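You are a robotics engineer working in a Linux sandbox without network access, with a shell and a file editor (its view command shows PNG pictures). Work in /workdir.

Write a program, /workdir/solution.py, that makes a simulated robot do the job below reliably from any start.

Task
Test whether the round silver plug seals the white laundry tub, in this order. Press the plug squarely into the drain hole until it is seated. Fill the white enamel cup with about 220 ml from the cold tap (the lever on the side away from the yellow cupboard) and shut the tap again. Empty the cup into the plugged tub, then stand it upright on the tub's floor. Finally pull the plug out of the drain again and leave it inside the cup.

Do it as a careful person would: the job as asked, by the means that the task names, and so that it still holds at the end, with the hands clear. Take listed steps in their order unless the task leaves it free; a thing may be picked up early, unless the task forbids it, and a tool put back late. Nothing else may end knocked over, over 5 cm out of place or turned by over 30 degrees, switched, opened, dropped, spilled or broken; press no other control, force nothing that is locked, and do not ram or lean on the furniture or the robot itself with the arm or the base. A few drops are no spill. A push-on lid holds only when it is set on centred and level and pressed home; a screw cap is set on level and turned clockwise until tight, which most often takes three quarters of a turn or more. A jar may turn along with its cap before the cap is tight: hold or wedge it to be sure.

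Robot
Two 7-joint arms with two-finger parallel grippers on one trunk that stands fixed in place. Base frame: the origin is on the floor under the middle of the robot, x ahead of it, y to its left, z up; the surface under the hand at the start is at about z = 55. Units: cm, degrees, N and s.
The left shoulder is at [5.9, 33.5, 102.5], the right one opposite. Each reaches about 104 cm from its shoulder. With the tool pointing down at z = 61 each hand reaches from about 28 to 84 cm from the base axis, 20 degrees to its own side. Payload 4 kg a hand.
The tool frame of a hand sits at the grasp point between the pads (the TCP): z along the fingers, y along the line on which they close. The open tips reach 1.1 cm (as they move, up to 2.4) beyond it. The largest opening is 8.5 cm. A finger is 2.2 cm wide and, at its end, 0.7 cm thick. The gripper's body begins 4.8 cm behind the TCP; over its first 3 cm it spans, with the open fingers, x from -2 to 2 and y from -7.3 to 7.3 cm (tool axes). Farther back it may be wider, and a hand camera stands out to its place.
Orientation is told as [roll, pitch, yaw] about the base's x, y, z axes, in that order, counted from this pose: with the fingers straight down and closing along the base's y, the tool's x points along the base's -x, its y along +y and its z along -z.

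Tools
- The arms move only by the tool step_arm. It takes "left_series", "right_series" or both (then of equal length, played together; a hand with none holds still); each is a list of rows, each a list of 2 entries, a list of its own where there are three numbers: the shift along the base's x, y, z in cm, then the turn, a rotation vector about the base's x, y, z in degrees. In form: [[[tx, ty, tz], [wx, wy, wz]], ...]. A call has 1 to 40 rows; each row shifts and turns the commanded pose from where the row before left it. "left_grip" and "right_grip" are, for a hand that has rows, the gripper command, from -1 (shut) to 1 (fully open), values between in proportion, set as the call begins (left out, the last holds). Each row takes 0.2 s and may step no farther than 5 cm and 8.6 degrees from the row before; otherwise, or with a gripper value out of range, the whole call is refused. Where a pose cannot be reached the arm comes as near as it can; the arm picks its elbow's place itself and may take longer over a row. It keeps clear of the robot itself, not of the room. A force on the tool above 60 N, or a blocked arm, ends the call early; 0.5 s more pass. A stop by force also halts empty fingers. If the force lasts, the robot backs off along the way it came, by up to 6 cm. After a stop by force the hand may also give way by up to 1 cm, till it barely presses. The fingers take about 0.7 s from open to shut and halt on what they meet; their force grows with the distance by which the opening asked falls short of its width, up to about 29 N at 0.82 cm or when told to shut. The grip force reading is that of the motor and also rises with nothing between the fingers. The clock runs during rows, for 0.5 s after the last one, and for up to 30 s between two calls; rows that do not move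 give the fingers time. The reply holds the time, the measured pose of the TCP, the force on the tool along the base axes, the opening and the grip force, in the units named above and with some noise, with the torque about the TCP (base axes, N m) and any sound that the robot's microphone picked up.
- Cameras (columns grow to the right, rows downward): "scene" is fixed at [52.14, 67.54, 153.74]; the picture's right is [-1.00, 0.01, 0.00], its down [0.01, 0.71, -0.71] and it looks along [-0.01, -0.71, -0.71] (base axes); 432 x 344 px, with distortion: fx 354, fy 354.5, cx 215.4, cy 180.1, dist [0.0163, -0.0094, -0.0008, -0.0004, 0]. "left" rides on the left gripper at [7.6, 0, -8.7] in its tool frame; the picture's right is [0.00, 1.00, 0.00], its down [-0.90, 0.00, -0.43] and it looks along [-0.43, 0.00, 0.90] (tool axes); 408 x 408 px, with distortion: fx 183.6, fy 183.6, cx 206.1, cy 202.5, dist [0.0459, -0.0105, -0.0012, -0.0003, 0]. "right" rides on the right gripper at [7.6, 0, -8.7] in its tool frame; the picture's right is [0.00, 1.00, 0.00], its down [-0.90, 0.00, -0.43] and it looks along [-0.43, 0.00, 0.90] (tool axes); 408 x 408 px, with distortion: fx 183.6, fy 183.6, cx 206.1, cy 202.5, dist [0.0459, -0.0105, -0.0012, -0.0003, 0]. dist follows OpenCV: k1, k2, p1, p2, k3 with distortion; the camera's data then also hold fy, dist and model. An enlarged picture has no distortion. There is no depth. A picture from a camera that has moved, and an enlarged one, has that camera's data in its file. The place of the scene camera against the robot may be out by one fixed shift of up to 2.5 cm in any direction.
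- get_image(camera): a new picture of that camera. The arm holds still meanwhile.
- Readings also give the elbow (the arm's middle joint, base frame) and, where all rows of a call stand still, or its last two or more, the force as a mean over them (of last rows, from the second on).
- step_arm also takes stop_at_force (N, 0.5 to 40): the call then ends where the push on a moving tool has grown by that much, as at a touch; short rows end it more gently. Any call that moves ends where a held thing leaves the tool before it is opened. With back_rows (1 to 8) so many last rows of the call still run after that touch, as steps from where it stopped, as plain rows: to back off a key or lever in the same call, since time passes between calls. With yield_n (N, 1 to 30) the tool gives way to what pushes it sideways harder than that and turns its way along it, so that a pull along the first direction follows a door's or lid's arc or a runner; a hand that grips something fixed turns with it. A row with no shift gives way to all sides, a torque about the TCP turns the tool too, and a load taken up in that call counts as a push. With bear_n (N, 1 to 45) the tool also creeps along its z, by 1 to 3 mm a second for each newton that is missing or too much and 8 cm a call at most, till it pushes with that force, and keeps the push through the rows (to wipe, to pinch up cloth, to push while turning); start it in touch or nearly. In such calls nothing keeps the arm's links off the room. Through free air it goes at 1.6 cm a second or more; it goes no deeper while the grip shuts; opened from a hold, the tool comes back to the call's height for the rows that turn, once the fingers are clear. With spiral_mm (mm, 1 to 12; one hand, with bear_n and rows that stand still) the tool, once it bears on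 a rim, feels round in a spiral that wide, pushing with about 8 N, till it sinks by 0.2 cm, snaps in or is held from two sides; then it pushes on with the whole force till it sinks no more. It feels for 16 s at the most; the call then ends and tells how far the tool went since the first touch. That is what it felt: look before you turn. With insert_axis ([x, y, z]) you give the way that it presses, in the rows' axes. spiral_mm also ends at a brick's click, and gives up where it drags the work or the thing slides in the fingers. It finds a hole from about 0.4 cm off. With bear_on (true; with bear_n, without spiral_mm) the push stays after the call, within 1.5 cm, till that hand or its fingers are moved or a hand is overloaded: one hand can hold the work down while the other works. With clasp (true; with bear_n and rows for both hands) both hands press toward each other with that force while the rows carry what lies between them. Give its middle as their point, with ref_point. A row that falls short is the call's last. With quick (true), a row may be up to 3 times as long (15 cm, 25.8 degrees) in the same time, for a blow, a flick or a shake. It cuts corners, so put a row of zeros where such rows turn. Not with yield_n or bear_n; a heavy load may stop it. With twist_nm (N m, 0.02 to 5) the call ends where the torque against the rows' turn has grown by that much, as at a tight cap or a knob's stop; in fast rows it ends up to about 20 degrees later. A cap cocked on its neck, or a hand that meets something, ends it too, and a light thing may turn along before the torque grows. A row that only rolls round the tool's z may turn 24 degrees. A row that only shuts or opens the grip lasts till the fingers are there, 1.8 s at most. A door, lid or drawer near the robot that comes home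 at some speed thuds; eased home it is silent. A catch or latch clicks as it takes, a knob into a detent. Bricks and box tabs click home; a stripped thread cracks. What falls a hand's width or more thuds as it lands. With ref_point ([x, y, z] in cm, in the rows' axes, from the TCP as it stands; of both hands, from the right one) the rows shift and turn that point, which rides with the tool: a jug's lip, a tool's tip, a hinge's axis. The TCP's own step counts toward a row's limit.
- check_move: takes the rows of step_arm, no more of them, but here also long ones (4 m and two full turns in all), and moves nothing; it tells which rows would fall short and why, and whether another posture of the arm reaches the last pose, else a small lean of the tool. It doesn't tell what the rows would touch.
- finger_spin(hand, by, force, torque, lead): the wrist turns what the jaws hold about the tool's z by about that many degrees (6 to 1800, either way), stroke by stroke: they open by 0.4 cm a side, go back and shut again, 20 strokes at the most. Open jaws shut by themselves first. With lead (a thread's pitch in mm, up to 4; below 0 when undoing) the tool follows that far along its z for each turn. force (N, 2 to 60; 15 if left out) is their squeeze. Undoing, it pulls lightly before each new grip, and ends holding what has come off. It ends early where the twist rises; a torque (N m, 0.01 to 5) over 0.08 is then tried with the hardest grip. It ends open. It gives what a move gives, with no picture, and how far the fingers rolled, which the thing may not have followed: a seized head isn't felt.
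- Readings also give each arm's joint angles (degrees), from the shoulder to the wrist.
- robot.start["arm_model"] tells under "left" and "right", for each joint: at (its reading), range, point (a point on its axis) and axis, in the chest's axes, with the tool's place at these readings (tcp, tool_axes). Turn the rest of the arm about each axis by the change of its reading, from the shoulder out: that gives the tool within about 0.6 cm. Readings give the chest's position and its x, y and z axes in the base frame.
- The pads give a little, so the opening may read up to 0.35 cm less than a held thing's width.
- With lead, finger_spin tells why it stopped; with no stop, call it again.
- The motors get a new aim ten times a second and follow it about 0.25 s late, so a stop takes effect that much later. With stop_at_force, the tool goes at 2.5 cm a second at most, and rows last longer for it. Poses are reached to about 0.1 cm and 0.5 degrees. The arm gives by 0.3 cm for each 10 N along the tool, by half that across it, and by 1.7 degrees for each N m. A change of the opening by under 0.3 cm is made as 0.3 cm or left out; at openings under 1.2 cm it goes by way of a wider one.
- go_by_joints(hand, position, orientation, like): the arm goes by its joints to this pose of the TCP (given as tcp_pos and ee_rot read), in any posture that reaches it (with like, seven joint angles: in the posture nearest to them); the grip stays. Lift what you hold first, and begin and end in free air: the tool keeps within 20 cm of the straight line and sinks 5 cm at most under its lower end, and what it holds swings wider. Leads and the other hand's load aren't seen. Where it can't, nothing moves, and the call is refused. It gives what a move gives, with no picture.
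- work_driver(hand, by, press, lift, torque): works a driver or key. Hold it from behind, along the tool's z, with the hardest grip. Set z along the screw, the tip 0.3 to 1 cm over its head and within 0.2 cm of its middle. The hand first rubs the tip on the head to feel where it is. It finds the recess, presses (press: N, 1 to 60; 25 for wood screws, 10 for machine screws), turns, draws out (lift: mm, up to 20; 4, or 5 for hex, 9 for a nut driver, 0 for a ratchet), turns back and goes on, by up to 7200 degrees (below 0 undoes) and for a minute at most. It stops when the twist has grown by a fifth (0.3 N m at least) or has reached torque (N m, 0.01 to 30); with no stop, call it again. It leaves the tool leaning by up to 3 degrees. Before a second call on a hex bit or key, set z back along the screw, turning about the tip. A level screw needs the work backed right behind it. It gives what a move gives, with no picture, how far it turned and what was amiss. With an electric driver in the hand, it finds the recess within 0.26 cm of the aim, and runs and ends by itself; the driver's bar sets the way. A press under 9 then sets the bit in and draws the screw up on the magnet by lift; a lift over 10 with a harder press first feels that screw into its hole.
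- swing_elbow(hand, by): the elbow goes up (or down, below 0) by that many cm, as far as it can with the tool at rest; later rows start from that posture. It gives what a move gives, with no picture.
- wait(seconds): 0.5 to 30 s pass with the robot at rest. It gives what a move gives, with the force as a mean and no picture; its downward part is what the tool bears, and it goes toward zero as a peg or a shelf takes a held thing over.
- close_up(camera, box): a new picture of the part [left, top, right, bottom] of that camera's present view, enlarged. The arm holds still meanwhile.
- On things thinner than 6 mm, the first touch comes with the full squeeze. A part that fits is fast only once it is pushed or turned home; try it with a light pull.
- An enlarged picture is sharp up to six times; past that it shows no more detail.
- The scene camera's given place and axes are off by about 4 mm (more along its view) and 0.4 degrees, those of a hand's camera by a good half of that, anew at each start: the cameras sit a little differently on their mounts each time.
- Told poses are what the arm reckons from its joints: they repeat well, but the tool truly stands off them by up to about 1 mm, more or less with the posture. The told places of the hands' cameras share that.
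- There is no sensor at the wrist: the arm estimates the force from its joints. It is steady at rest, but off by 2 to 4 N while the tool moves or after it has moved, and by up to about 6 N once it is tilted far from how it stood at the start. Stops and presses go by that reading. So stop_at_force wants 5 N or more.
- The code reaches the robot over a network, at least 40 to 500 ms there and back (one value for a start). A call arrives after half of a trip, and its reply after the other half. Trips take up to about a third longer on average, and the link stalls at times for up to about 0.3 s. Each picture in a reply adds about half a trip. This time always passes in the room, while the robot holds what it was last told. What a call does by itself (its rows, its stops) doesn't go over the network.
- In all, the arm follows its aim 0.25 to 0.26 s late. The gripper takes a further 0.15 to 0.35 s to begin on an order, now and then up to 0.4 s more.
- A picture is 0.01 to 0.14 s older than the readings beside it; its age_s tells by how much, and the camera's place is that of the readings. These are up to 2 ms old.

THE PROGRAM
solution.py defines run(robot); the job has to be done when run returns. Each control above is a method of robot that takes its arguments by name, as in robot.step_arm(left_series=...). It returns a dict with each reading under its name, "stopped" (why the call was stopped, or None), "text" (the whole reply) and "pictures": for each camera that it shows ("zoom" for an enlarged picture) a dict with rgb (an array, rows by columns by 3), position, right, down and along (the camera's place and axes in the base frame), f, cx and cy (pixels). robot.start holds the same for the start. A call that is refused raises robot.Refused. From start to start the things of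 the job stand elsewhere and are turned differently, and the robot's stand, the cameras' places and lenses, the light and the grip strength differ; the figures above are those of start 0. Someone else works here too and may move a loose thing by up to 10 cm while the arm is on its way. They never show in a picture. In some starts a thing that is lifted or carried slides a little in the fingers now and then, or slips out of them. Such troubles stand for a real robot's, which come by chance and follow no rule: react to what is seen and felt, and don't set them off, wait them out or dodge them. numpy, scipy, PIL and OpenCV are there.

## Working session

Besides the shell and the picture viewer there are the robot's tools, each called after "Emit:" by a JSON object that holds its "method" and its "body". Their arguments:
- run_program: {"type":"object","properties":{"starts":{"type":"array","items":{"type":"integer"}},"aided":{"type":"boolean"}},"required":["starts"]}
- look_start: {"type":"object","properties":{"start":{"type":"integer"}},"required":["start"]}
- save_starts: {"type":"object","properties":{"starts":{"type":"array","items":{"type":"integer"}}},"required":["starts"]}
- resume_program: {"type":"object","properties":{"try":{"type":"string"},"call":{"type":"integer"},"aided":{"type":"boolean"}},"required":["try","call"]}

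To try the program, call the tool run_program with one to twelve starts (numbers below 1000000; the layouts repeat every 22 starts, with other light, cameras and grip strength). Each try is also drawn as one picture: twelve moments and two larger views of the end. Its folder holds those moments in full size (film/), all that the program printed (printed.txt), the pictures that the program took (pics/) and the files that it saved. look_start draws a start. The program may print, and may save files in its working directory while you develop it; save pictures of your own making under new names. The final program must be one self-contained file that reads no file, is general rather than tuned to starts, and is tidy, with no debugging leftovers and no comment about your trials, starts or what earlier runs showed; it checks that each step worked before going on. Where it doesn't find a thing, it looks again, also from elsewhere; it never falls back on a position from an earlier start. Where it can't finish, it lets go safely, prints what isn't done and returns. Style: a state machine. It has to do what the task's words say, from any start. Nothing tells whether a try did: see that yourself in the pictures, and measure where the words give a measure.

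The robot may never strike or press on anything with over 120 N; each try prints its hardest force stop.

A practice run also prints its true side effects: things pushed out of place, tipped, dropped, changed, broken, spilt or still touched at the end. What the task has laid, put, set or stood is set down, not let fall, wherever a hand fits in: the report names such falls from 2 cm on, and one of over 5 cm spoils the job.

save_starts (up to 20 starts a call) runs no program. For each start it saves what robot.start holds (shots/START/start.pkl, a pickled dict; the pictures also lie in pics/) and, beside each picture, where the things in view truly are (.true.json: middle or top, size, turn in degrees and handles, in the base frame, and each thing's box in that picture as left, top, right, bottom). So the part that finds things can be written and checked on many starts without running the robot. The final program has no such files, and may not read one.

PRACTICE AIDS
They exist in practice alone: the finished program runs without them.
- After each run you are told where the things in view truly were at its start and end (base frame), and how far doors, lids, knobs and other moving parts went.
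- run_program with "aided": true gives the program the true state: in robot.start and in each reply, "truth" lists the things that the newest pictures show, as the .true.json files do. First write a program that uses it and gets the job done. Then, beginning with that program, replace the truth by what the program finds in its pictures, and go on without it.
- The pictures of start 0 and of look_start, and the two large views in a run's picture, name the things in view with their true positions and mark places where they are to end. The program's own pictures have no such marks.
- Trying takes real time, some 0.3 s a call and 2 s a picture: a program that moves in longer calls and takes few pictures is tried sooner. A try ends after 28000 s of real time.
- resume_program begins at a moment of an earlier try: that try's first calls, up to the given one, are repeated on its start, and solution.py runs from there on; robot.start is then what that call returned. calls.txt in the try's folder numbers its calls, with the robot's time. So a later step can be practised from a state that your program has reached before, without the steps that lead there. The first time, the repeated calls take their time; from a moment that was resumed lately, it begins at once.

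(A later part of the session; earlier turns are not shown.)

Emit:
{"method": "run_program", "body": {"starts": [148,149,150,151,152,153,154,155,156,157,158,159], "aided": true}}

```text
start 148: the program ran to its end; ended at 590 s after 245 calls; force stops 0; side effects: none; picture: runs/032_start148/film.png
truly, at the start (base frame, cm): plug middle [77.0, 14.4, 87.3], turned -135.0 degrees; laundry tub plug hole top [64.6, -6.2, 55.0], turned -45.0 degrees; mixing cup middle [69.4, -26.7, 59.0], turned 82.0 degrees; laundry tub middle [66.8, -3.9, 43.0], turned -45.0 degrees; laundry tub inside top [62.4, -8.3, 55.0], turned -45.0 degrees
truly, at the end (base frame, cm): plug middle [49.0, -7.4, 56.7], turned -164.0 degrees; laundry tub plug hole top [64.6, -6.2, 55.0], turned -45.0 degrees; mixing cup middle [48.0, -8.5, 59.0], turned -133.0 degrees; laundry tub middle [66.8, -3.9, 43.0], turned -45.0 degrees; laundry tub inside top [62.4, -8.3, 55.0], turned -45.0 degrees
truly, parts that move: tap spout turns from 0 (shut) to 60 (open) degrees: 0 at the start, 0 to 0 on the way, 0 at the end; hot tap turns from 0 (shut) to 85 (open) degrees: 0 at the start, 0 to 0 on the way, 0 at the end; cold tap turns from 0 (shut) to 85 (open) degrees: -0 at the start, -0 to 7 on the way, 0.1 at the end
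Setback in place_plug: the left hand did not get through: the held thing left the tool.
The cup holds about 218 ml.
Setback in empty_cup: the right hand did not get through: the held thing left the tool.
Done: the plug lies in the cup, which stands upright in the tub.

start 149: the program ran to its end; ended at 795 s after 437 calls; force stops 0; side effects: mix cup tipped; mix cup was dropped, not set down; picture: runs/032_start149/film.png
truly, at the start (base frame, cm): plug middle [72.1, 20.4, 87.3], turned 103.0 degrees; laundry tub plug hole top [64.6, -6.2, 55.0], turned -45.0 degrees; mixing cup middle [81.1, -9.3, 59.0], turned 56.0 degrees; laundry tub middle [66.8, -3.9, 43.0], turned -45.0 degrees; laundry tub inside top [62.4, -8.3, 55.0], turned -45.0 degrees
truly, at the end (base frame, cm): plug middle [64.5, -6.2, 56.3], turned 44.0 degrees; laundry tub plug hole top [64.6, -6.2, 55.0], turned -45.0 degrees; mixing cup middle [50.2, 6.4, 59.0], turned -136.0 degrees; laundry tub middle [66.8, -3.9, 43.0], turned -45.0 degrees; laundry tub inside top [62.4, -8.3, 55.0], turned -45.0 degrees
truly, parts that move: tap spout turns from 0 (shut) to 60 (open) degrees: 0 at the start, 0 to 0 on the way, 0 at the end; hot tap turns from 0 (shut) to 85 (open) degrees: 0 at the start, 0 to 0 on the way, 0 at the end; cold tap turns from 0 (shut) to 85 (open) degrees: -0 at the start, -0 to 8.3 on the way, 0.1 at the end
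Setback in place_plug: the left hand did not get through: the held thing left the tool.
The cup holds about 218 ml.
Setback in empty_cup: the right hand did not get through: the held thing left the tool.
Setback in check_plug: the fallen cup is not where it was.
Setback in check_plug: the fallen cup is not where it was.
Setback in check_plug: the fingers missed the cup.
Setback in check_plug: the fallen cup is not where it was.
Setback in check_plug: the fingers missed the cup.
Setback in check_plug: the cup is not to be seen.
Setback in check_plug: the fallen cup is not where it was.
Not done: empty the cup into the plugged tub and stand it up; leave the plug in the cup; draw the hands back.

start 150: the program ran to its end; ended at 830 s after 405 calls; force stops 0; side effects: none; picture: runs/032_start150/film.png
truly, at the start (base frame, cm): plug middle [85.7, 11.9, 87.3], turned -111.0 degrees; laundry tub plug hole top [61.3, 0.0, 55.0], turned -90.0 degrees; mixing cup middle [45.4, 4.7, 59.0], turned -121.0 degrees; laundry tub middle [64.4, 0.0, 43.0], turned -90.0 degrees; laundry tub inside top [58.3, 0.0, 55.0], turned -90.0 degrees
truly, at the end (base frame, cm): plug middle [52.5, -11.8, 56.7], turned -74.0 degrees; laundry tub plug hole top [61.3, 0.0, 55.0], turned -90.0 degrees; mixing cup middle [51.2, -12.8, 59.0], turned -136.0 degrees; laundry tub middle [64.4, 0.0, 43.0], turned -90.0 degrees; laundry tub inside top [58.3, 0.0, 55.0], turned -90.0 degrees
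truly, parts that move: tap spout turns from 0 (shut) to 60 (open) degrees: 0 at the start, 0 to 0 on the way, -0 at the end; cold tap turns from 0 (shut) to 85 (open) degrees: -0 at the start, -0 to 10.6 on the way, 0.1 at the end; hot tap turns from 0 (shut) to 85 (open) degrees: 0 at the start, 0 to 0 on the way, 0 at the end
Setback in place_plug: the fingers missed the plug.
Setback in place_plug: the left hand did not get through: the held thing left the tool.
The cup holds about 228 ml.
Setback in empty_cup: the right hand did not get through: the held thing left the tool.
Setback in check_plug: the fingers missed the cup.
Setback in check_plug: the fingers missed the cup.
Setback in check_plug: the cup had fallen over.
Done: the plug lies in the cup, which stands upright in the tub.

start 151: the program ran to its end; ended at 632 s after 255 calls; force stops 0; side effects: none; picture: runs/032_start151/film.png
truly, at the start (base frame, cm): plug middle [72.7, 23.1, 87.3], turned -40.0 degrees; laundry tub plug hole top [64.6, -6.2, 55.0], turned -45.0 degrees; mixing cup middle [65.2, -22.6, 59.0], turned -22.0 degrees; laundry tub middle [66.8, -3.9, 43.0], turned -45.0 degrees; laundry tub inside top [62.4, -8.3, 55.0], turned -45.0 degrees
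truly, at the end (base frame, cm): plug middle [62.6, -20.9, 56.7], turned -80.0 degrees; laundry tub plug hole top [64.6, -6.2, 55.0], turned -45.0 degrees; mixing cup middle [61.7, -22.0, 59.0], turned -131.0 degrees; laundry tub middle [66.8, -3.9, 43.0], turned -45.0 degrees; laundry tub inside top [62.4, -8.3, 55.0], turned -45.0 degrees
truly, parts that move: hot tap turns from 0 (shut) to 85 (open) degrees: 0 at the start, 0 to 0 on the way, 0 at the end; tap spout turns from 0 (shut) to 60 (open) degrees: 0 at the start, 0 to 0 on the way, -0 at the end; cold tap turns from 0 (shut) to 85 (open) degrees: -0 at the start, -0 to 9.4 on the way, 0.1 at the end
Setback in place_plug: the left hand did not get through: the held thing left the tool.
The cup holds about 223 ml.
Setback in empty_cup: the left hand did not get through: the held thing left the tool.
Done: the plug lies in the cup, which stands upright in the tub.

start 152: the program ran to its end; ended at 987 s after 507 calls; force stops 0; side effects: sink drain plug on the floor; picture: runs/032_start152/film.png
truly, at the start (base frame, cm): plug middle [84.9, 2.3, 87.3], turned -66.0 degrees; laundry tub plug hole top [56.3, -5.0, 55.0], turned -90.0 degrees; mixing cup middle [52.4, -16.2, 59.0], turned 146.0 degrees; laundry tub middle [59.5, -5.0, 43.0], turned -90.0 degrees; laundry tub inside top [53.3, -5.0, 55.0], turned -90.0 degrees; tap spout middle [75.7, -5.0, 113.0], turned to 0.0 degrees (shut 0.0, open 60.0)
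truly, at the end (base frame, cm): plug middle [44.2, -70.5, 1.7], turned -130.0 degrees; laundry tub plug hole top [56.3, -5.0, 55.0], turned -90.0 degrees; mixing cup middle [56.1, -18.8, 59.0], turned -23.0 degrees; laundry tub middle [59.5, -5.0, 43.0], turned -90.0 degrees; laundry tub inside top [53.3, -5.0, 55.0], turned -90.0 degrees
truly, parts that move: tap spout turns from 0 (shut) to 60 (open) degrees: 0 at the start, 0 to 0 on the way, 0 at the end; hot tap turns from 0 (shut) to 85 (open) degrees: 0 at the start, 0 to 0 on the way, 0 at the end; cold tap turns from 0 (shut) to 85 (open) degrees: -0 at the start, -0 to 7.4 on the way, 0 at the end
Setback in place_plug: the left hand did not get through: the held thing left the tool.
Setback in place_cup: the fingers missed the cup.
The cup holds about 218 ml.
Setback in empty_cup: the right hand did not get through: the held thing left the tool.
Setback in stow_plug: the right hand did not get through: stopped in row 11 (right hand): the held thing left the tool; the commanded pose is now the measured one.
Setback in stow_plug: the plug is not to be seen.
Setback in stow_plug: the fallen plug is not where it was.
Setback in stow_plug: the fallen plug is not where it was.
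Setback in stow_plug: step_arm was refused: 1.0070588235294116 is not a number from -1 to 1.
Setback in stow_plug: step_arm was refused: 1.0070588235294116 is not a number from -1 to 1.
Setback in stow_plug: step_arm was refused: 1.0070588235294116 is not a number from -1 to 1.
Not done: leave the plug in the cup; draw the hands back.

start 153: the program ran to its end; ended at 1047 s after 524 calls; force stops 0; side effects: none; picture: runs/032_start153/film.png
truly, at the start (base frame, cm): plug middle [37.6, 65.5, 87.3], turned -99.0 degrees; laundry tub plug hole top [55.0, 41.3, 55.0], turned 0.0 degrees; mixing cup middle [46.9, 38.6, 59.0], turned -76.0 degrees; laundry tub middle [55.0, 44.4, 43.0], turned 0.0 degrees; laundry tub inside top [55.0, 38.3, 55.0], turned 0.0 degrees; tap spout middle [55.0, 60.7, 113.0], turned to 0.0 degrees (shut 0.0, open 60.0); hot tap middle [48.7, 68.5, 93.1], turned to 0.0 degrees (shut 0.0, open 85.0); cold tap middle [61.4, 68.5, 93.1], turned to -0.0 degrees (shut 0.0, open 85.0)
truly, at the end (base frame, cm): plug middle [64.3, 34.5, 56.7], turned -99.0 degrees; mixing cup middle [64.4, 35.9, 59.0], turned 92.0 degrees; laundry tub middle [55.0, 44.4, 43.0], turned 0.0 degrees; laundry tub inside top [55.0, 38.3, 55.0], turned 0.0 degrees; tap spout middle [55.0, 60.7, 113.0], turned to 0.0 degrees (shut 0.0, open 60.0)
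truly, parts that move: tap spout turns from 0 (shut) to 60 (open) degrees: 0 at the start, 0 to 0 on the way, 0 at the end; hot tap turns from 0 (shut) to 85 (open) degrees: 0 at the start, 0 to 0 on the way, 0 at the end; cold tap turns from 0 (shut) to 85 (open) degrees: -0 at the start, -0 to 6.3 on the way, 0 at the end
Setback in place_plug: the left hand did not get through: the held thing left the tool.
The cup holds about 221 ml.
Setback in empty_cup: the left hand did not get through: the held thing left the tool.
Setback in check_plug: the fingers missed the cup.
Setback in check_plug: the fingers missed the cup.
Setback in check_plug: the fallen cup is not where it was.
Setback in check_plug: the cup had fallen over.
Setback in check_plug: the plug has not stayed in the drain.
The cup holds about 221 ml.
Done: the plug lies in the cup, which stands upright in the tub.

start 154: the program ran to its end; ended at 612 s after 276 calls; force stops 0; side effects: none; picture: runs/032_start154/film.png
truly, at the start (base frame, cm): plug middle [77.6, 10.1, 87.3], turned -138.0 degrees; laundry tub plug hole top [51.3, 0.0, 55.0], turned -90.0 degrees; mixing cup middle [58.4, -11.0, 59.0], turned -158.0 degrees; laundry tub middle [54.4, 0.0, 43.0], turned -90.0 degrees; laundry tub inside top [48.3, 0.0, 55.0], turned -90.0 degrees; tap spout middle [70.7, 0.0, 113.0], turned to 0.0 degrees (shut 0.0, open 60.0)
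truly, at the end (base frame, cm): plug middle [42.1, -8.4, 56.7], turned -139.0 degrees; laundry tub plug hole top [51.3, 0.0, 55.0], turned -90.0 degrees; mixing cup middle [41.4, -7.3, 59.0], turned 131.0 degrees; laundry tub middle [54.4, 0.0, 43.0], turned -90.0 degrees; laundry tub inside top [48.3, 0.0, 55.0], turned -90.0 degrees
truly, parts that move: tap spout turns from 0 (shut) to 60 (open) degrees: 0 at the start, 0 to 0 on the way, 0 at the end; cold tap turns from 0 (shut) to 85 (open) degrees: -0 at the start, -0 to 7.6 on the way, 0 at the end; hot tap turns from 0 (shut) to 85 (open) degrees: 0 at the start, 0 to 0 on the way, 0 at the end
Setback in place_plug: the left hand did not get through: the held thing left the tool.
Setback in place_cup: the fingers missed the cup.
The cup holds about 221 ml.
Setback in empty_cup: the left hand did not get through: the held thing left the tool.
Done: the plug lies in the cup, which stands upright in the tub.

start 155: the program ran to its end; ended at 657 s after 255 calls; force stops 0; side effects: none; picture: runs/032_start155/film.png
truly, at the start (base frame, cm): plug middle [69.1, 25.5, 87.3], turned -122.0 degrees; laundry tub plug hole top [64.6, -6.2, 55.0], turned -45.0 degrees; mixing cup middle [76.8, -11.7, 59.0], turned 117.0 degrees; laundry tub middle [66.8, -3.9, 43.0], turned -45.0 degrees; laundry tub inside top [62.4, -8.3, 55.0], turned -45.0 degrees
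truly, at the end (base frame, cm): plug middle [50.6, -0.7, 56.7], turned -135.0 degrees; laundry tub plug hole top [64.6, -6.2, 55.0], turned -45.0 degrees; mixing cup middle [49.6, -1.6, 59.0], turned -139.0 degrees; laundry tub middle [66.8, -3.9, 43.0], turned -45.0 degrees; laundry tub inside top [62.4, -8.3, 55.0], turned -45.0 degrees
truly, parts that move: tap spout turns from 0 (shut) to 60 (open) degrees: 0 at the start, 0 to 0 on the way, 0 at the end; cold tap turns from 0 (shut) to 85 (open) degrees: -0 at the start, -0 to 6.5 on the way, 0 at the end; hot tap turns from 0 (shut) to 85 (open) degrees: 0 at the start, 0 to 0 on the way, 0 at the end
Setback in place_plug: the left hand did not get through: the held thing left the tool.
The cup holds about 225 ml.
Setback in empty_cup: the right hand did not get through: the held thing left the tool.
Done: the plug lies in the cup, which stands upright in the tub.

start 156: the program ran to its end; ended at 448 s after 285 calls; force stops 0; side effects: sink drain plug was dropped, not set down; picture: runs/032_start156/film.png
truly, at the start (base frame, cm): plug middle [70.1, 35.1, 87.3], turned -165.0 degrees; laundry tub plug hole top [64.6, 0.9, 55.0], turned -45.0 degrees; mixing cup middle [63.5, 9.5, 59.0], turned 30.0 degrees; laundry tub middle [66.8, 3.1, 43.0], turned -45.0 degrees; laundry tub inside top [62.4, -1.2, 55.0], turned -45.0 degrees
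truly, at the end (base frame, cm): plug middle [63.0, 16.9, 64.3], turned -161.0 degrees; laundry tub plug hole top [64.6, 0.9, 55.0], turned -45.0 degrees; mixing cup middle [63.3, 14.0, 59.0], turned 46.0 degrees; laundry tub middle [66.8, 3.1, 43.0], turned -45.0 degrees; laundry tub inside top [62.4, -1.2, 55.0], turned -45.0 degrees
truly, parts that move: tap spout turns from 0 (shut) to 60 (open) degrees: 0 at the start, 0 to 0 on the way, 0 at the end; hot tap turns from 0 (shut) to 85 (open) degrees: 0 at the start, 0 to 0 on the way, 0 at the end; cold tap turns from 0 (shut) to 85 (open) degrees: -0 at the start, -0 to -0 on the way, -0 at the end
Setback in place_plug: the fingers missed the plug.
Setback in place_plug: the left hand did not get through: the held thing left the tool.
Setback in place_plug: the fallen plug is not where it was.
Setback in place_plug: the fallen plug is not where it was.
Setback in place_plug: the fingers missed the plug.
Setback in place_plug: step_arm was refused: 1.0023529411764707 is not a number from -1 to 1.
Setback in place_plug: the fallen plug is not where it was.
Not done: plug the drain; fill the cup; empty the cup into the plugged tub and stand it up; leave the plug in the cup; draw the hands back.

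start 157: the program ran to its end; ended at 768 s after 419 calls; force stops 0; side effects: mix cup tipped; spilled 9 ml or g; mix cup was dropped, not set down; something was spilt; picture: runs/032_start157/film.png
truly, at the start (base frame, cm): plug middle [80.2, 12.9, 87.3], turned -152.0 degrees; laundry tub plug hole top [56.3, -5.0, 55.0], turned -90.0 degrees; mixing cup middle [68.0, -5.6, 59.0], turned -77.0 degrees; laundry tub middle [59.4, -5.0, 43.0], turned -90.0 degrees; laundry tub inside top [53.3, -5.0, 55.0], turned -90.0 degrees; tap spout middle [75.7, -5.0, 113.0], turned to 0.0 degrees (shut 0.0, open 60.0)
truly, at the end (base frame, cm): plug middle [56.2, -5.1, 56.3], turned -150.0 degrees; laundry tub plug hole top [56.3, -5.0, 55.0], turned -90.0 degrees; mixing cup middle [47.2, 11.4, 58.5], turned 77.0 degrees; laundry tub middle [59.4, -5.0, 43.0], turned -90.0 degrees; laundry tub inside top [53.3, -5.0, 55.0], turned -90.0 degrees
truly, parts that move: tap spout turns from 0 (shut) to 60 (open) degrees: 0 at the start, 0 to 0 on the way, -0 at the end; hot tap turns from 0 (shut) to 85 (open) degrees: 0 at the start, 0 to 0 on the way, 0 at the end; cold tap turns from 0 (shut) to 85 (open) degrees: -0 at the start, -0 to 8.4 on the way, 0 at the end
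Setback in place_plug: the left hand did not get through: the held thing left the tool.
The cup holds about 221 ml.
Setback in empty_cup: the right hand did not get through: the held thing left the tool.
Setback in check_plug: the fallen cup is out of reach.
Setback in check_plug: the fallen cup is out of reach.
Setback in check_plug: the fallen cup is out of reach.
Setback in check_plug: the fallen cup is out of reach.
Setback in check_plug: the fallen cup is out of reach.
Setback in check_plug: the fallen cup is out of reach.
Setback in check_plug: the fallen cup is out of reach.
Not done: empty the cup into the plugged tub and stand it up; leave the plug in the cup; draw the hands back.

start 158: the program ran to its end; ended at 491 s after 276 calls; force stops 0; side effects: sink drain plug is still touched; picture: runs/032_start158/film.png
truly, at the start (base frame, cm): plug middle [70.7, 23.3, 87.3], turned 75.0 degrees; laundry tub plug hole top [64.6, -6.2, 55.0], turned -45.0 degrees; mixing cup middle [74.1, -14.2, 59.0], turned -84.0 degrees; laundry tub middle [66.8, -3.9, 43.0], turned -45.0 degrees; laundry tub inside top [62.4, -8.3, 55.0], turned -45.0 degrees; tap spout middle [78.3, 7.6, 113.0], turned to 0.0 degrees (shut 0.0, open 60.0)
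truly, at the end (base frame, cm): plug middle [78.4, -46.6, 124.5], turned -178.0 degrees; laundry tub plug hole top [64.6, -6.2, 55.0], turned -45.0 degrees; mixing cup middle [74.1, -14.2, 59.0], turned -84.0 degrees; laundry tub middle [66.8, -3.9, 43.0], turned -45.0 degrees; laundry tub inside top [62.4, -8.3, 55.0], turned -45.0 degrees
truly, parts that move: tap spout turns from 0 (shut) to 60 (open) degrees: 0 at the start, 0 to 0 on the way, 0 at the end; hot tap turns from 0 (shut) to 85 (open) degrees: 0 at the start, 0 to 0 on the way, 0 at the end; cold tap turns from 0 (shut) to 85 (open) degrees: -0 at the start, -0 to -0 on the way, -0 at the end
Setback in place_plug: the left hand did not get through: the held thing left the tool.
Setback in place_plug: the fallen plug is not where it was.
Setback in place_plug: the fallen plug is not where it was.
Setback in place_plug: the plug is not to be seen.
Setback in place_plug: the fallen plug is not where it was.
Setback in place_plug: step_arm was refused: 1.0023529411764707 is not a number from -1 to 1.
Setback in place_plug: the plug is not to be seen.
Not done: plug the drain; fill the cup; empty the cup into the plugged tub and stand it up; leave the plug in the cup; draw the hands back.

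start 159: the program ran to its end; ended at 872 s after 470 calls; force stops 0; side effects: mix cup tipped; mix cup was dropped, not set down; picture: runs/032_start159/film.png
truly, at the start (base frame, cm): plug middle [80.4, 16.3, 87.3], turned 75.0 degrees; laundry tub plug hole top [51.3, 0.0, 55.0], turned -90.0 degrees; mixing cup middle [33.4, -17.9, 59.0], turned 81.0 degrees; laundry tub middle [54.4, 0.0, 43.0], turned -90.0 degrees; laundry tub inside top [48.3, 0.0, 55.0], turned -90.0 degrees
truly, at the end (base frame, cm): plug middle [51.3, -0.1, 56.3], turned 68.0 degrees; laundry tub plug hole top [51.3, 0.0, 55.0], turned -90.0 degrees; mixing cup middle [64.9, -12.0, 58.5], turned 81.0 degrees; laundry tub middle [54.4, 0.0, 43.0], turned -90.0 degrees; laundry tub inside top [48.3, 0.0, 55.0], turned -90.0 degrees
truly, parts that move: tap spout turns from 0 (shut) to 60 (open) degrees: 0 at the start, 0 to 0 on the way, 0 at the end; cold tap turns from 0 (shut) to 85 (open) degrees: -0 at the start, -0 to 7.3 on the way, 0 at the end; hot tap turns from 0 (shut) to 85 (open) degrees: 0 at the start, 0 to 0 on the way, 0 at the end
Setback in place_plug: the left hand did not get through: the held thing left the tool.
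Setback in press_plug: the knob of the plug was not felt at its height.
The cup holds about 221 ml.
Setback in empty_cup: the cup has slid toward the finger tips.
Setback in empty_cup: the left hand did not get through: the held thing left the tool.
Setback in check_plug: the fallen cup is out of reach.
Setback in check_plug: the fallen cup is not where it was.
Setback in check_plug: the fallen cup is out of reach.
Setback in check_plug: the fallen cup is out of reach.
Setback in check_plug: the fallen cup is not where it was.
Setback in check_plug: the fallen cup is out of reach.
Setback in check_plug: the fallen cup is out of reach.
Not done: empty the cup into the plugged tub and stand it up; leave the plug in the cup; draw the hands back.
```

```bash
cd /workdir && for s in 152 156 158; do echo == $s; grep -E "DROP|LYING|lying|SETBACK|engage pick_up|NOWAY" runs/032_start$s/log.txt | cut -c1-170; done
```

```text
== 152
DROP move_plug from [12.25 13.27 88.88] now (array([ 9.95, 12.74, 55.  ]), np.float64(-59.1368576), 0, 49) n 49 w 0.0
SETBACK place_plug the left hand did not get through: the held thing left the tool #49
SETBACK place_cup the fingers missed the cup #100
DROP empty_cup from [ -3.18 -21.21  63.66] now (array([  3.72, -13.87,  55.  ]), np.float64(22.8631424), 0, 192) n 192 w 0.0
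SETBACK empty_cup the right hand did not get through: the held thing left the tool #192
SETBACK stow_plug the right hand did not get through: stopped in row 11 (right hand): the held thing left the tool; the commanded pose is now the measured one #245
  LYING plug #274 [  -0.55   -0.22 -111.7 ] q 0.41 true [-1.3  -8.13 64.3 ] 0 0 
  lying plug #275 [  -0.4    -1.41 -118.14] q 0.30 true [-1.3  -8.13 64.3 ] 0 0 
  lying plug #276 [ -1.17 -11.77 -96.95] q 0.26 true [-1.3  -8.13 64.3 ] 0 0 
  lying plug #277 [ -3.04 -16.1    9.54] q 0.18 true [-1.3  -8.13 64.3 ] 0 0 
  lying plug #278 [  0.64 -16.67 121.01] q 0.20 true [-1.3  -8.13 64.3 ] 0 0 
SETBACK stow_plug the plug is not to be seen #278
  LYING plug #304 [  0.18  -0.02 -32.45] q 0.38 true [-1.3  -8.13 64.3 ] 0 0 
  lying plug #305 [  0.09  -0.32 -45.16] q 0.43 true [-1.3  -8.13 64.3 ] 0 0 
  lying plug #306 [ -0.79 -10.95 -85.08] q 0.27 true [-1.3  -8.13 64.3 ] 0 0 
  lying plug #307 [  1.7  -15.41 160.36] q 0.19 true [-1.3  -8.13 64.3 ] 0 0 
  lying plug #308 [ -1.88 -15.17  78.74] q 0.18 true [-1.3  -8.13 64.3 ] 0 0 
  engage pick_up right #312 cpu 2.1 key [  0.6   -1.23  62.55 122.84  14.05  -9.62] q [ 39.  70.  40.  74. -60.  64. -30.]
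  lying plug #313 [ -1.46   0.91 -46.32] q 0.32 true [-1.3  -8.13 64.3 ] 0 0 
SETBACK stow_plug the fallen plug is not where it was #313
  LYING plug #351 [ -0.01   1.09 194.04] q 0.35 true [-1.3  -8.13 64.3 ] 0 0 
  lying plug #352 [ -1.69  -0.09 221.29] q 0.34 true [-1.3  -8.13 64.3 ] 0 0 
  lying plug #353 [ -1.93 -11.9   47.84] q 0.21 true [-1.3  -8.13 64.3 ] 0 0 
  lying plug #354 [  0.62 -15.15 194.94] q 0.17 true [-1.3  -8.13 64.3 ] 0 0 
  lying plug #355 [ -3.46 -14.01  19.83] q 0.17 true [-1.3  -8.13 64.3 ] 0 0 
  engage pick_up right #362 cpu 3.0 key [-2.84 -1.74 62.21 53.28 24.68  8.63] q [ 31.  57.  15. 113.  64. -27. 134.]
  lying plug #363 [  0.54   0.65 225.99] q 0.47 true [-1.79 -6.53 60.7 ] 90 72 
SETBACK stow_plug the fallen plug is not where it was #363
  LYING plug #392 [  -2.7     2.17 -113.9 ] q 0.41 true [-2.87  1.87 56.7 ] -101 139 
  lying plug #393 [  -2.78    2.18 -104.02] q 0.58 true [-2.87  1.87 56.7 ] -101 139 
  lying plug #394 [ -0.13  -0.31 -16.14] q 0.37 true [-2.87  1.87 56.7 ] -101 139 
  lying plug #395 [ -1.95 -12.43 107.44] q 0.22 true [-2.87  1.87 56.7 ] -101 139 
  lying plug #396 [ -2.77 -16.97  29.72] q 0.16 true [-2.87  1.87 56.7 ] -101 139 
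  engage pick_up right #403 cpu 2.7 key [ -4.51   0.03  61.81  53.7   33.14 164.89] q [ 18.  60.  -2. 120.  32. -32.  19.]
  lying plug #404 [  -2.64    2.24 -104.94] q 0.52 true [-2.87  1.87 56.7 ] -101 139 
SETBACK stow_plug step_arm was refused: 1.0070588235294116 is not a number from -1 to 1 #409
  LYING plug #445 [  0.1   -0.15 -73.23] q 0.35 true [-34.16 -32.45 110.6 ] -36 112 
  lying plug #446 [ -0.68   0.59 -43.77] q 0.36 true [-34.16 -32.45 110.5 ] -36 112 
  lying plug #447 [ -0.62 -12.73  68.08] q 0.24 true [-34.16 -32.45 110.6 ] -36 112 
  lying plug #448 [ -3.61 -16.52  14.32] q 0.18 true [-34.16 -32.45 110.5 ] -36 112 
  lying plug #449 [  0.79 -14.82  -4.76] q 0.25 true [-34.16 -32.45 110.6 ] -36 112 
  engage pick_up right #456 cpu 2.4 key [  0.39  -0.73  62.34 130.21  21.2   -4.46] q [ 38.  76.  49.  67. -70.  78. -25.]
  lying plug #457 [ -1.29   0.75 -46.11] q 0.34 true [-12.34 -65.6    1.7 ] 141 140 
SETBACK stow_plug step_arm was refused: 1.0070588235294116 is not a number from -1 to 1 #459
  LYING plug #488 [  -0.63   -0.48 -113.11] q 0.39 true [-12.34 -65.6    1.7 ] 141 140 
  lying plug #489 [   0.67    0.31 -121.34] q 0.32 true [-12.34 -65.6    1.7 ] 141 140 
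  lying plug #490 [ -1.03 -12.43  78.7 ] q 0.21 true [-12.34 -65.6    1.7 ] 141 140 
  lying plug #491 [ 14.91  24.69 -87.01] q 0.14 true [-12.34 -65.6    1.7 ] 141 140 
  lying plug #492 [  0.06 -18.   125.23] q 0.17 true [-12.34 -65.6    1.7 ] 141 140 
  engage pick_up right #496 cpu 3.1 key [ -0.87  -1.4   62.06  49.36  27.97 173.47] q [  8.  60. -16. 112.  10. -14.  32.]
  lying plug #497 [   0.66   -0.72 -135.71] q 0.31 true [-12.34 -65.6    1.7 ] 141 140 
SETBACK stow_plug step_arm was refused: 1.0070588235294116 is not a number from -1 to 1 #499
== 156
SETBACK place_plug the fingers missed the plug #41
DROP move_plug from [13.51 14.45 89.05] now (array([10.08, 12.06, 63.  ]), np.float64(-205.64096), 0, 60) n 60 w 0.0
SETBACK place_plug the left hand did not get through: the held thing left the tool #60
  LYING plug #96 [  0.63   0.19 -34.25] q 0.43 true [10.08 12.06 64.3 ] 0 0 
  lying plug #97 [  0.45  -0.16 -19.54] q 0.36 true [10.08 12.06 64.3 ] 0 0 
  lying plug #98 [   7.08    8.48 -111.95] q 0.25 true [10.08 12.06 64.3 ] 0 0 
  lying plug #99 [   7.39    8.3  -100.51] q 0.25 true [10.08 12.06 64.3 ] 0 0 
  lying plug #100 [13.61 14.57 69.75] q 0.21 true [10.08 12.06 64.3 ] 0 0 
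  NOWAY pick_up
  engage pick_up right #103 cpu 0.9 key [  0.32   1.27  62.56 -97.79  13.72  85.61] q [44. 75. 17. 47. -3. 60.  3.]
  lying plug #104 [  2.3    0.72 -10.35] q 0.26 true [10.08 12.06 64.3 ] 0 0 
SETBACK place_plug the fallen plug is not where it was #104
  LYING plug #137 [  0.59  -0.25 -15.08] q 0.47 true [10.08 12.06 64.3 ] 0 0 
  lying plug #138 [ 0.61 -0.26 -8.16] q 0.41 true [10.08 12.06 64.3 ] 0 0 
  lying plug #139 [  8.97   9.22 -67.42] q 0.24 true [10.08 12.06 64.3 ] 0 0 
  lying plug #140 [  6.51  12.89 142.38] q 0.20 true [10.08 12.06 64.3 ] 0 0 
  lying plug #141 [14.07 16.11 58.6 ] q 0.18 true [10.08 12.06 64.3 ] 0 0 
  NOWAY pick_up
  engage pick_up right #145 cpu 1.0 key [  0.15   0.64  62.65 -80.38   8.88 -82.57] q [  52.   77.   46.   55.  -43.   60. -148.]
  lying plug #146 [ -1.33  -0.38 -19.25] q 0.53 true [10.08 12.06 64.3 ] 0 0 
SETBACK place_plug the fallen plug is not where it was #146
  LYING plug #180 [  0.25   0.48 -25.05] q 0.35 true [10.08 12.06 64.3 ] 0 0 
  lying plug #181 [ -0.7    0.6  -33.27] q 0.39 true [10.08 12.06 64.3 ] 0 0 
  lying plug #182 [13.09 14.11 30.85] q 0.19 true [10.08 12.06 64.3 ] 0 0 
  lying plug #183 [ 14.36 -23.64  97.98] q 0.14 true [10.08 12.06 64.3 ] 0 0 
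  lying plug #184 [ 14.38 -24.66  94.55] q 0.18 true [10.08 12.06 64.3 ] 0 0 
  NOWAY pick_up
  engage pick_up right #187 cpu 0.6 key [ -1.33  -0.49  62.56  74.34  13.64 120.68] q [ 11.  78. -33.  48.  22.  60. 147.]
  lying plug #188 [ -1.22  -0.23 -17.32] q 0.46 true [10.08 12.06 64.3 ] 0 0 
SETBACK place_plug the fingers missed the plug #191
  LYING plug #224 [0.26 0.1  7.89] q 0.39 true [10.08 12.06 64.3 ] 0 0 
  lying plug #225 [  0.26  -0.23 -14.34] q 0.37 true [10.08 12.06 64.3 ] 0 0 
  lying plug #226 [13.01 15.06 77.92] q 0.22 true [10.08 12.06 64.3 ] 0 0 
  lying plug #227 [   6.73    8.76 -106.23] q 0.30 true [10.08 12.06 64.3 ] 0 0 
  lying plug #228 [  6.31  12.91 124.97] q 0.20 true [10.08 12.06 64.3 ] 0 0 
  NOWAY pick_up
  engage pick_up right #231 cpu 1.0 key [  0.04   0.43  62.69 -99.11   5.99  88.31] q [36. 73.  6. 47. -0. 59.  3.]
  lying plug #232 [-0.86 -0.08 -7.78] q 0.30 true [10.08 12.06 64.3 ] 0 0 
SETBACK place_plug step_arm was refused: 1.0023529411764707 is not a number from -1 to 1 #234
  LYING plug #262 [ 0.66 -0.48  9.49] q 0.44 true [10.08 12.06 64.3 ] 0 0 
  lying plug #263 [ 0.61 -0.68  2.1 ] q 0.42 true [10.08 12.06 64.3 ] 0 0 
  lying plug #264 [13.86 16.43 46.71] q 0.20 true [10.08 12.06 64.3 ] 0 0 
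  lying plug #265 [   6.3    10.72 -150.16] q 0.20 true [10.08 12.06 64.3 ] 0 0 
  lying plug #266 [ 7.82 13.8  55.57] q 0.16 true [10.08 12.06 64.3 ] 0 0 
  engage pick_up left #276 cpu 1.4 key [   2.24    0.03   62.32 -159.74   21.85   13.39] q [ 28.  80.  40.  45. -64.  77. -43.]
  lying plug #277 [-1.47 -0.9  10.78] q 0.42 true [10.08 12.06 64.3 ] 0 0 
SETBACK place_plug the fallen plug is not where it was #277
== 158
DROP move_plug from [12.26 11.15 88.64] now (array([14.03, 14.24, 56.7 ]), np.float64(-103.9039616), 139, 34) n 34 w 0.0
SETBACK place_plug the left hand did not get through: the held thing left the tool #34
  LYING plug #66 [-0.07  0.   -4.68] q 0.44 true [14.03 14.24 56.7 ] -124 139 
  lying plug #67 [-1.38 -0.28 10.61] q 0.34 true [14.03 14.24 56.7 ] -124 139 
  lying plug #68 [  14.43   14.16 -127.61] q 0.40 true [14.03 14.24 56.7 ] -124 139 
  lying plug #69 [   0.22  -13.48 -136.11] q 0.20 true [14.03 14.24 56.7 ] -124 139 
  lying plug #70 [  2.7  -14.9   98.45] q 0.21 true [14.03 14.24 56.7 ] -124 139 
  engage pick_up right #74 cpu 2.5 key [ 10.96  12.18  60.71  31.35  50.13 -13.62] q [  20.   77.    3.   78. -100.   44.  -20.]
  lying plug #75 [ 16.66  13.86 -99.32] q 0.21 true [14.03 14.24 56.7 ] -124 139 
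SETBACK place_plug the fallen plug is not where it was #75
  LYING plug #104 [-0.26 -0.3  -9.98] q 0.39 true [14.03 14.24 56.7 ] -124 139 
  lying plug #105 [ -0.27  -0.64 -28.08] q 0.35 true [14.03 14.24 56.7 ] -124 139 
  lying plug #106 [  14.49   14.15 -127.33] q 0.35 true [14.03 14.24 56.7 ] -124 139 
  lying plug #107 [  3.73  24.26 -92.83] q 0.18 true [14.03 14.24 56.7 ] -124 139 
  lying plug #108 [ -3.32  24.33 -94.91] q 0.19 true [14.03 14.24 56.7 ] -124 139 
  NOWAY pick_up
  engage pick_up right #113 cpu 2.1 key [-1.33 -0.95 62.64 31.24  9.26 69.68] q [ 26.  66.  14.  70. 149. -44.   8.]
  lying plug #114 [ -1.26   0.63 -24.08] q 0.46 true [14.03 14.24 56.7 ] -124 139 
SETBACK place_plug the fallen plug is not where it was #114
  LYING plug #150 [ -0.93  -0.15 119.09] q 0.38 true [14.03 14.24 56.7 ] -124 139 
  lying plug #151 [ -1.23  -0.19 134.76] q 0.30 true [14.03 14.24 56.7 ] -124 139 
  lying plug #152 [-11.93  23.96 -86.13] q 0.19 true [14.03 14.24 56.7 ] -124 139 
  lying plug #153 [  14.47   14.19 -126.69] q 0.29 true [14.03 14.24 56.7 ] -124 139 
  lying plug #154 [  7.05  24.19 -92.92] q 0.19 true [14.03 14.24 56.7 ] -124 139 
SETBACK place_plug the plug is not to be seen #154
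  LYING plug #183 [  14.52   14.27 -123.77] q 0.43 true [14.03 14.24 56.7 ] -124 139 
  lying plug #184 [  14.62   14.2  -127.48] q 0.40 true [14.03 14.24 56.7 ] -124 139 
  lying plug #185 [  -1.06   -0.44 -115.39] q 0.36 true [14.03 14.24 56.7 ] -124 139 
  lying plug #186 [  2.51 -10.69 -83.7 ] q 0.19 true [14.03 14.24 56.7 ] -124 139 
  lying plug #187 [  4.94 -17.52 116.82] q 0.17 true [14.03 14.24 56.7 ] -124 139 
  engage pick_up right #191 cpu 2.0 key [ 11.37  13.11  61.32  21.49  41.4  -20.17] q [  34.   71.   16.   85. -110.   38.  -25.]
  lying plug #192 [  16.72   13.92 -102.  ] q 0.30 true [14.03 14.24 56.7 ] -124 139 
SETBACK place_plug the fallen plug is not where it was #192
  LYING plug #222 [  14.44   14.24 -126.33] q 0.48 true [14.03 14.24 56.7 ] -124 139 
  lying plug #223 [  14.51   14.19 -127.09] q 0.48 true [14.03 14.24 56.7 ] -124 139 
  lying plug #224 [  0.16   0.11 -36.11] q 0.33 true [14.03 14.24 56.7 ] -124 139 
  lying plug #225 [  2.36 -10.4   85.47] q 0.22 true [14.03 14.24 56.7 ] -124 139 
  lying plug #226 [ 11.36 -24.63  88.78] q 0.17 true [14.03 14.24 56.7 ] -124 139 
  engage pick_up right #230 cpu 2.0 key [ 10.97  12.79  60.94  23.91  46.98 161.36] q [ 18.  74.  -5.  85.  70. -32.  -7.]
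  lying plug #231 [  14.65   14.46 -127.22] q 0.57 true [14.03 14.24 56.7 ] -124 139 
SETBACK place_plug step_arm was refused: 1.0023529411764707 is not a number from -1 to 1 #236
  LYING plug #268 [-0.15 -0.39 -5.07] q 0.38 true [-14.22  -8.72  91.5 ] -149 113 
  lying plug #269 [ -0.43  -0.66 -11.17] q 0.29 true [-14.15  -8.65  91.5 ] -147 113 
  lying plug #270 [-10.11  24.29 -82.8 ] q 0.18 true [-14.15  -8.65  91.5 ] -147 113 
  lying plug #271 [   0.72  -13.21 -141.08] q 0.28 true [-14.15  -8.65  91.5 ] -149 113 
  lying plug #272 [   0.74  -13.21 -133.21] q 0.23 true [-14.15  -8.65  91.5 ] -149 113 
SETBACK place_plug the plug is not to be seen #272
SETBACK clear_hands go_by_joints was refused: it found no way there; nothing moved #274
```

```bash
cd /workdir && for s in 149 150 153 157 159; do echo == $s; grep -E "DROP|LYING|lying|SETBACK|engage pick_up" runs/032_start$s/log.txt | awk '/lying/{q=$0; sub(/.* q /,"",q); if (q+0<0.36) next} {print}' | cut -c1-150; done
```

```text
== 149
DROP move_plug from [12.87 11.61 88.65] now (array([ 8.3 , 11.37, 55.  ]), np.float64(48.55744), 0, 35) n 35 w 0.0
SETBACK place_plug the left hand did not get through: the held thing left the tool #35
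DROP empty_cup from [-2.18 22.31 82.66] now (array([-2.85, 14.01, 59.  ]), np.float64(-189.44256000000001), 180, 174) n 174 w 0.0
SETBACK empty_cup the right hand did not get through: the held thing left the tool #174
  LYING cup #200 [-1.92  5.75 92.82] q 0.37 true [-2.85 14.01 59.  ] 170 180 
  engage pick_up right #207 cpu 3.1 key [   0.09    7.82   66.5   -54.98   20.   -147.78] q [ 52.  58.  20.  88.  -4.  23. -80.]
SETBACK check_plug the fallen cup is not where it was #208
  LYING cup #236 [ -1.98   9.96 -97.69] q 0.40 true [-2.85 14.01 59.  ] 170 180 
  engage pick_up right #244 cpu 2.4 key [-7.08 16.88 66.69 38.25 20.58 39.41] q [  36.   51.   12.  106.  -68.   28. -102.]
SETBACK check_plug the fallen cup is not where it was #245
  LYING cup #273 [ -4.21  16.49 117.88] q 0.33 true [-2.85 14.01 59.  ] 170 180 
  engage pick_up right #281 cpu 2.4 key [  -7.97   12.18   65.81   63.3    41.06 -132.23] q [ 18.  65.  17.  89. -68.  63. 104.]
SETBACK check_plug the fingers missed the cup #285
  LYING cup #312 [  0.31  12.63 -92.26] q 0.36 true [-2.12 16.69 59.  ] 169 180 
  lying cup #313 [  0.16  12.63 -95.19] q 0.36 true [-2.12 16.69 59.  ] 169 180 
  engage pick_up right #319 cpu 2.2 key [  1.11   9.36  65.13  57.7   45.74 -37.38] q [ 24.  76.  32.  71. -84.  78.  -1.]
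SETBACK check_plug the fallen cup is not where it was #320
  LYING cup #349 [  0.32  12.58 -82.  ] q 0.48 true [-2.12 16.69 59.  ] 169 180 
  engage pick_up right #356 cpu 2.3 key [  1.24   9.5   65.23  65.97  46.06 -40.32] q [  7.  77.  -4.  59. -46.  66. -10.]
SETBACK check_plug the fingers missed the cup #360
  LYING cup #388 [ -4.01   4.24 105.93] q 0.32 true [-1.12 19.08 59.  ] 179 180 
SETBACK check_plug the cup is not to be seen #392
  LYING cup #419 [  3.16  16.33 -61.66] q 0.35 true [-1.12 19.08 59.  ] 179 180 
  engage pick_up right #430 cpu 3.4 key [  5.25  15.76  66.9   76.73  32.97 116.95] q [ 30.  74.  20.  52. 125. -74.   8.]
SETBACK check_plug the fallen cup is not where it was #431
== 150
SETBACK place_plug the fingers missed the plug #29
DROP move_plug from [13.57 17.34 88.65] now (array([ 9.56, 15.62, 55.  ]), np.float64(-87.2249856), 0, 47) n 47 w 0.0
SETBACK place_plug the left hand did not get through: the held thing left the tool #47
DROP empty_cup from [  3.62 -19.88  77.75] now (array([ -1.66, -14.84,  58.5 ]), np.float64(-126.2249856), 88, 176) n 176 w 0.0
SETBACK empty_cup the right hand did not get through: the held thing left the tool #176
  LYING cup #213 [  2.06 -15.85 -35.8 ] q 0.64 true [ -1.66 -14.84  58.5 ] -114 88 
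  lying cup #214 [  1.94 -16.13 -36.8 ] q 0.54 true [ -1.66 -14.84  58.5 ] -114 88 
  engage pick_up right #221 cpu 0.4 key [   2.3   -18.88   66.7  -179.92   20.25 -140.9 ] q [ 10.  80.  -5.  27.   1.  93. 129.]
  lying cup #222 [  2.15 -16.28 -37.97] q 0.57 true [ -1.66 -14.84  58.5 ] -114 88 
SETBACK check_plug the fingers missed the cup #225
  LYING cup #266 [ -0.3  -15.41  -8.64] q 0.57 true [ -3.87 -15.83  58.5 ] -86 88 
  lying cup #267 [ -0.34 -15.84  -9.42] q 0.63 true [ -3.87 -15.83  58.5 ] -86 88 
  lying cup #268 [ -7.71 -14.23 168.99] q 0.37 true [ -3.87 -15.83  58.5 ] -86 88 
  engage pick_up right #281 cpu 2.8 key [   1.32  -17.7    66.78 -146.57   22.47 -134.33] q [  14.   83.  -23.   24. -152.  -98.  -36.]
  lying cup #282 [  0.2  -15.41  -9.17] q 0.58 true [ -3.87 -15.83  58.5 ] -86 88 
SETBACK check_plug the fingers missed the cup #285
  LYING cup #329 [ -2.3  -15.54  29.99] q 0.53 true [ -5.58 -18.32  58.4 ] -46 88 
  lying cup #330 [ -2.36 -15.53  29.92] q 0.67 true [ -5.58 -18.32  58.4 ] -46 88 
  engage pick_up left #337 cpu 1.8 key [  -0.23  -13.47   65.63 -105.7    50.65   58.65] q [ 29.  84.  32.  49. -89.  79.   5.]
  lying cup #338 [ -2.35 -14.93  29.92] q 0.55 true [ -5.58 -18.32  58.4 ] -46 88 
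SETBACK check_plug the cup had fallen over #346
== 153
DROP move_plug from [13.42 12.87 88.84] now (array([10.9 , 11.26, 55.  ]), np.float64(-192.865024), 0, 49) n 49 w 0.0
SETBACK place_plug the left hand did not get through: the held thing left the tool #49
DROP empty_cup from [ 6.65 -9.71 80.59] now (array([  5.57, -17.45,  58.5 ]), np.float64(-66.86502399999999), 88, 185) n 185 w 0.0
SETBACK empty_cup the left hand did not get through: the held thing left the tool #185
  LYING cup #215 [   1.53  -17.96 -158.24] q 0.60 true [  5.57 -17.45  58.5 ] -78 88 
  lying cup #216 [   1.69  -18.47 -156.71] q 0.54 true [  5.57 -17.45  58.5 ] -78 88 
  engage pick_up left #223 cpu 1.1 key [ -0.2  -18.99  66.95 -35.8   33.35 115.54] q [   1.   64.  -12.   78. -112.  -43.    2.]
  lying cup #224 [   1.58  -18.17 -154.43] q 0.64 true [  5.57 -17.45  58.5 ] -78 88 
SETBACK check_plug the fingers missed the cup #227
  LYING cup #255 [  3.83 -17.64 181.71] q 0.50 true [  7.27 -18.35  58.5 ] -103 88 
  lying cup #256 [  3.88 -17.75 182.88] q 0.62 true [  7.27 -18.35  58.5 ] -103 88 
  engage pick_up left #262 cpu 1.6 key [  1.9  -18.02  66.86 -52.32  31.24 119.78] q [  -0.   59.   -2.   90. -104.  -22.   12.]
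  lying cup #263 [  3.34 -17.4  181.99] q 0.62 true [  7.27 -18.35  58.5 ] -103 88 
SETBACK check_plug the fingers missed the cup #266
  LYING cup #299 [-23.38  17.88  56.51] q 0.43 true [  8.37 -19.34  58.5 ] -119 88 
  lying cup #302 [ -1.92 -15.18 167.39] q 0.36 true [  8.37 -19.34  58.5 ] -119 88 
  engage pick_up left #307 cpu 1.6 key [ -4.84 -15.94  65.79 -44.73  35.15 -38.33] q [32. 65. 33. 91. 10. 12. 66.]
SETBACK check_plug the fallen cup is not where it was #308
  LYING cup #336 [  5.3  -17.43 166.54] q 0.59 true [  8.37 -19.34  58.5 ] -119 88 
  lying cup #337 [  5.33 -17.35 164.82] q 0.73 true [  8.37 -19.34  58.5 ] -119 88 
  engage pick_up left #347 cpu 1.9 key [  3.02 -13.9   64.69  -2.94  39.11  16.06] q [  19.   75.   22.   61. -158.  -55.  -97.]
  lying cup #348 [  5.49 -17.14 166.06] q 0.53 true [  8.37 -19.34  58.5 ] -119 88 
SETBACK check_plug the cup had fallen over #357
SETBACK check_plug the plug has not stayed in the drain #367
== 157
DROP move_plug from [12.85 13.94 88.88] now (array([ 8.8 , 11.69, 55.  ]), np.float64(-158.768064), 0, 28) n 28 w 0.0
SETBACK place_plug the left hand did not get through: the held thing left the tool #28
DROP empty_cup from [ 2.8  -3.43 80.5 ] now (array([-9.62, 16.51, 58.5 ]), np.float64(77.231936), 88, 191) n 191 w 0.0
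SETBACK empty_cup the right hand did not get through: the held thing left the tool #191
  LYING cup #223 [-13.76  16.1  165.55] q 0.72 true [-9.62 16.51 58.5 ] 90 88 
  lying cup #224 [-13.77  16.06 165.97] q 0.68 true [-9.62 16.51 58.5 ] 90 88 
SETBACK check_plug the fallen cup is out of reach #227
  LYING cup #253 [ -13.68   16.07 -194.04] q 0.74 true [-9.62 16.51 58.5 ] 90 88 
  lying cup #254 [ -13.68   15.88 -194.21] q 0.74 true [-9.62 16.51 58.5 ] 90 88 
SETBACK check_plug the fallen cup is out of reach #257
  LYING cup #284 [-13.77  16.   166.47] q 0.71 true [-9.62 16.51 58.5 ] 90 88 
  lying cup #285 [-13.77  16.02 166.19] q 0.64 true [-9.62 16.51 58.5 ] 90 88 
SETBACK check_plug the fallen cup is out of reach #288
  LYING cup #315 [-13.92  15.58 167.11] q 0.60 true [-9.62 16.51 58.5 ] 90 88 
  lying cup #316 [-13.74  16.11 165.28] q 0.55 true [-9.62 16.51 58.5 ] 90 88 
SETBACK check_plug the fallen cup is out of reach #319
  LYING cup #347 [-13.54  16.37 165.98] q 0.69 true [-9.62 16.51 58.5 ] 90 88 
  lying cup #348 [-13.63  15.95 165.98] q 0.68 true [-9.62 16.51 58.5 ] 90 88 
SETBACK check_plug the fallen cup is out of reach #351
  LYING cup #377 [-13.68  16.11 166.13] q 0.59 true [-9.62 16.51 58.5 ] 90 88 
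  lying cup #378 [-13.68  16.24 165.68] q 0.63 true [-9.62 16.51 58.5 ] 90 88 
SETBACK check_plug the fallen cup is out of reach #381
  LYING cup #412 [-14.13  16.32 166.92] q 0.50 true [-9.62 16.51 58.5 ] 90 88 
  lying cup #413 [-14.13  16.29 166.22] q 0.66 true [-9.62 16.51 58.5 ] 90 88 
SETBACK check_plug the fallen cup is out of reach #416
== 159
DROP move_plug from [12.25 13.92 88.69] now (array([ 9.49, 12.52, 55.  ]), np.float64(64.784), 0, 35) n 35 w 0.0
SETBACK place_plug the left hand did not get through: the held thing left the tool #35
SETBACK press_plug the knob of the plug was not felt at its height #69
SETBACK empty_cup the cup has slid toward the finger tips #189
DROP empty_cup from [ -6.38 -20.27  71.65] now (array([ 13.6, -11.9,  58.5]), np.float64(80.784), 88, 220) n 220 w 0.0
SETBACK empty_cup the left hand did not get through: the held thing left the tool #220
  LYING cup #251 [  12.77  -17.19 -100.37] q 0.49 true [ 13.6 -11.9  58.5] 68 88 
  lying cup #255 [ 17.4  -13.78  -9.19] q 0.60 true [ 13.6 -11.9  58.5] 68 88 
SETBACK check_plug the fallen cup is out of reach #255
  LYING cup #280 [  1.66  -3.52 -35.95] q 0.38 true [ 13.6 -11.9  58.5] 68 88 
  engage pick_up right #292 cpu 1.3 key [  5.    -3.67  65.64 116.06  32.72 149.55] q [ 22.  68.  23.  71. 121. -69.  -9.]
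SETBACK check_plug the fallen cup is not where it was #293
  LYING cup #326 [ 17.19 -14.82 -16.56] q 0.48 true [ 13.6 -11.9  58.5] 68 88 
  lying cup #327 [ 17.44 -13.92 -10.  ] q 0.57 true [ 13.6 -11.9  58.5] 68 88 
  lying cup #328 [ 10.14 -12.72 173.33] q 0.37 true [ 13.6 -11.9  58.5] 68 88 
SETBACK check_plug the fallen cup is out of reach #330
  LYING cup #357 [ 16.82 -14.82 -18.29] q 0.43 true [ 13.6 -11.9  58.5] 68 88 
  lying cup #358 [ 17.37 -13.75  -8.66] q 0.60 true [ 13.6 -11.9  58.5] 68 88 
  lying cup #359 [ 12.86 -17.1  -99.47] q 0.37 true [ 13.6 -11.9  58.5] 68 88 
  lying cup #361 [ 17.19 -13.    -2.61] q 0.37 true [ 13.6 -11.9  58.5] 68 88 
SETBACK check_plug the fallen cup is out of reach #361
  LYING cup #387 [  1.25  -2.   -11.19] q 0.36 true [ 13.6 -11.9  58.5] 68 88 
  engage pick_up right #398 cpu 1.5 key [  4.82  -3.9   65.7  112.04  34.23 -34.45] q [ 18.  67.  15.  74. -55.  63.  -7.]
SETBACK check_plug the fallen cup is not where it was #399
  LYING cup #427 [ 17.12 -14.82 -17.38] q 0.51 true [ 13.6 -11.9  58.5] 68 88 
  lying cup #428 [ 17.1  -13.88  -8.27] q 0.57 true [ 13.6 -11.9  58.5] 68 88 
  lying cup #429 [  9.97 -13.07 176.1 ] q 0.38 true [ 13.6 -11.9  58.5] 68 88 
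SETBACK check_plug the fallen cup is out of reach #431
  LYING cup #463 [  12.8   -17.06 -100.35] q 0.45 true [ 13.6 -11.9  58.5] 68 88 
  lying cup #465 [ -23.77   22.71 -155.18] q 0.38 true [ 13.6 -11.9  58.5] 68 88 
SETBACK check_plug the fallen cup is out of reach #467
```

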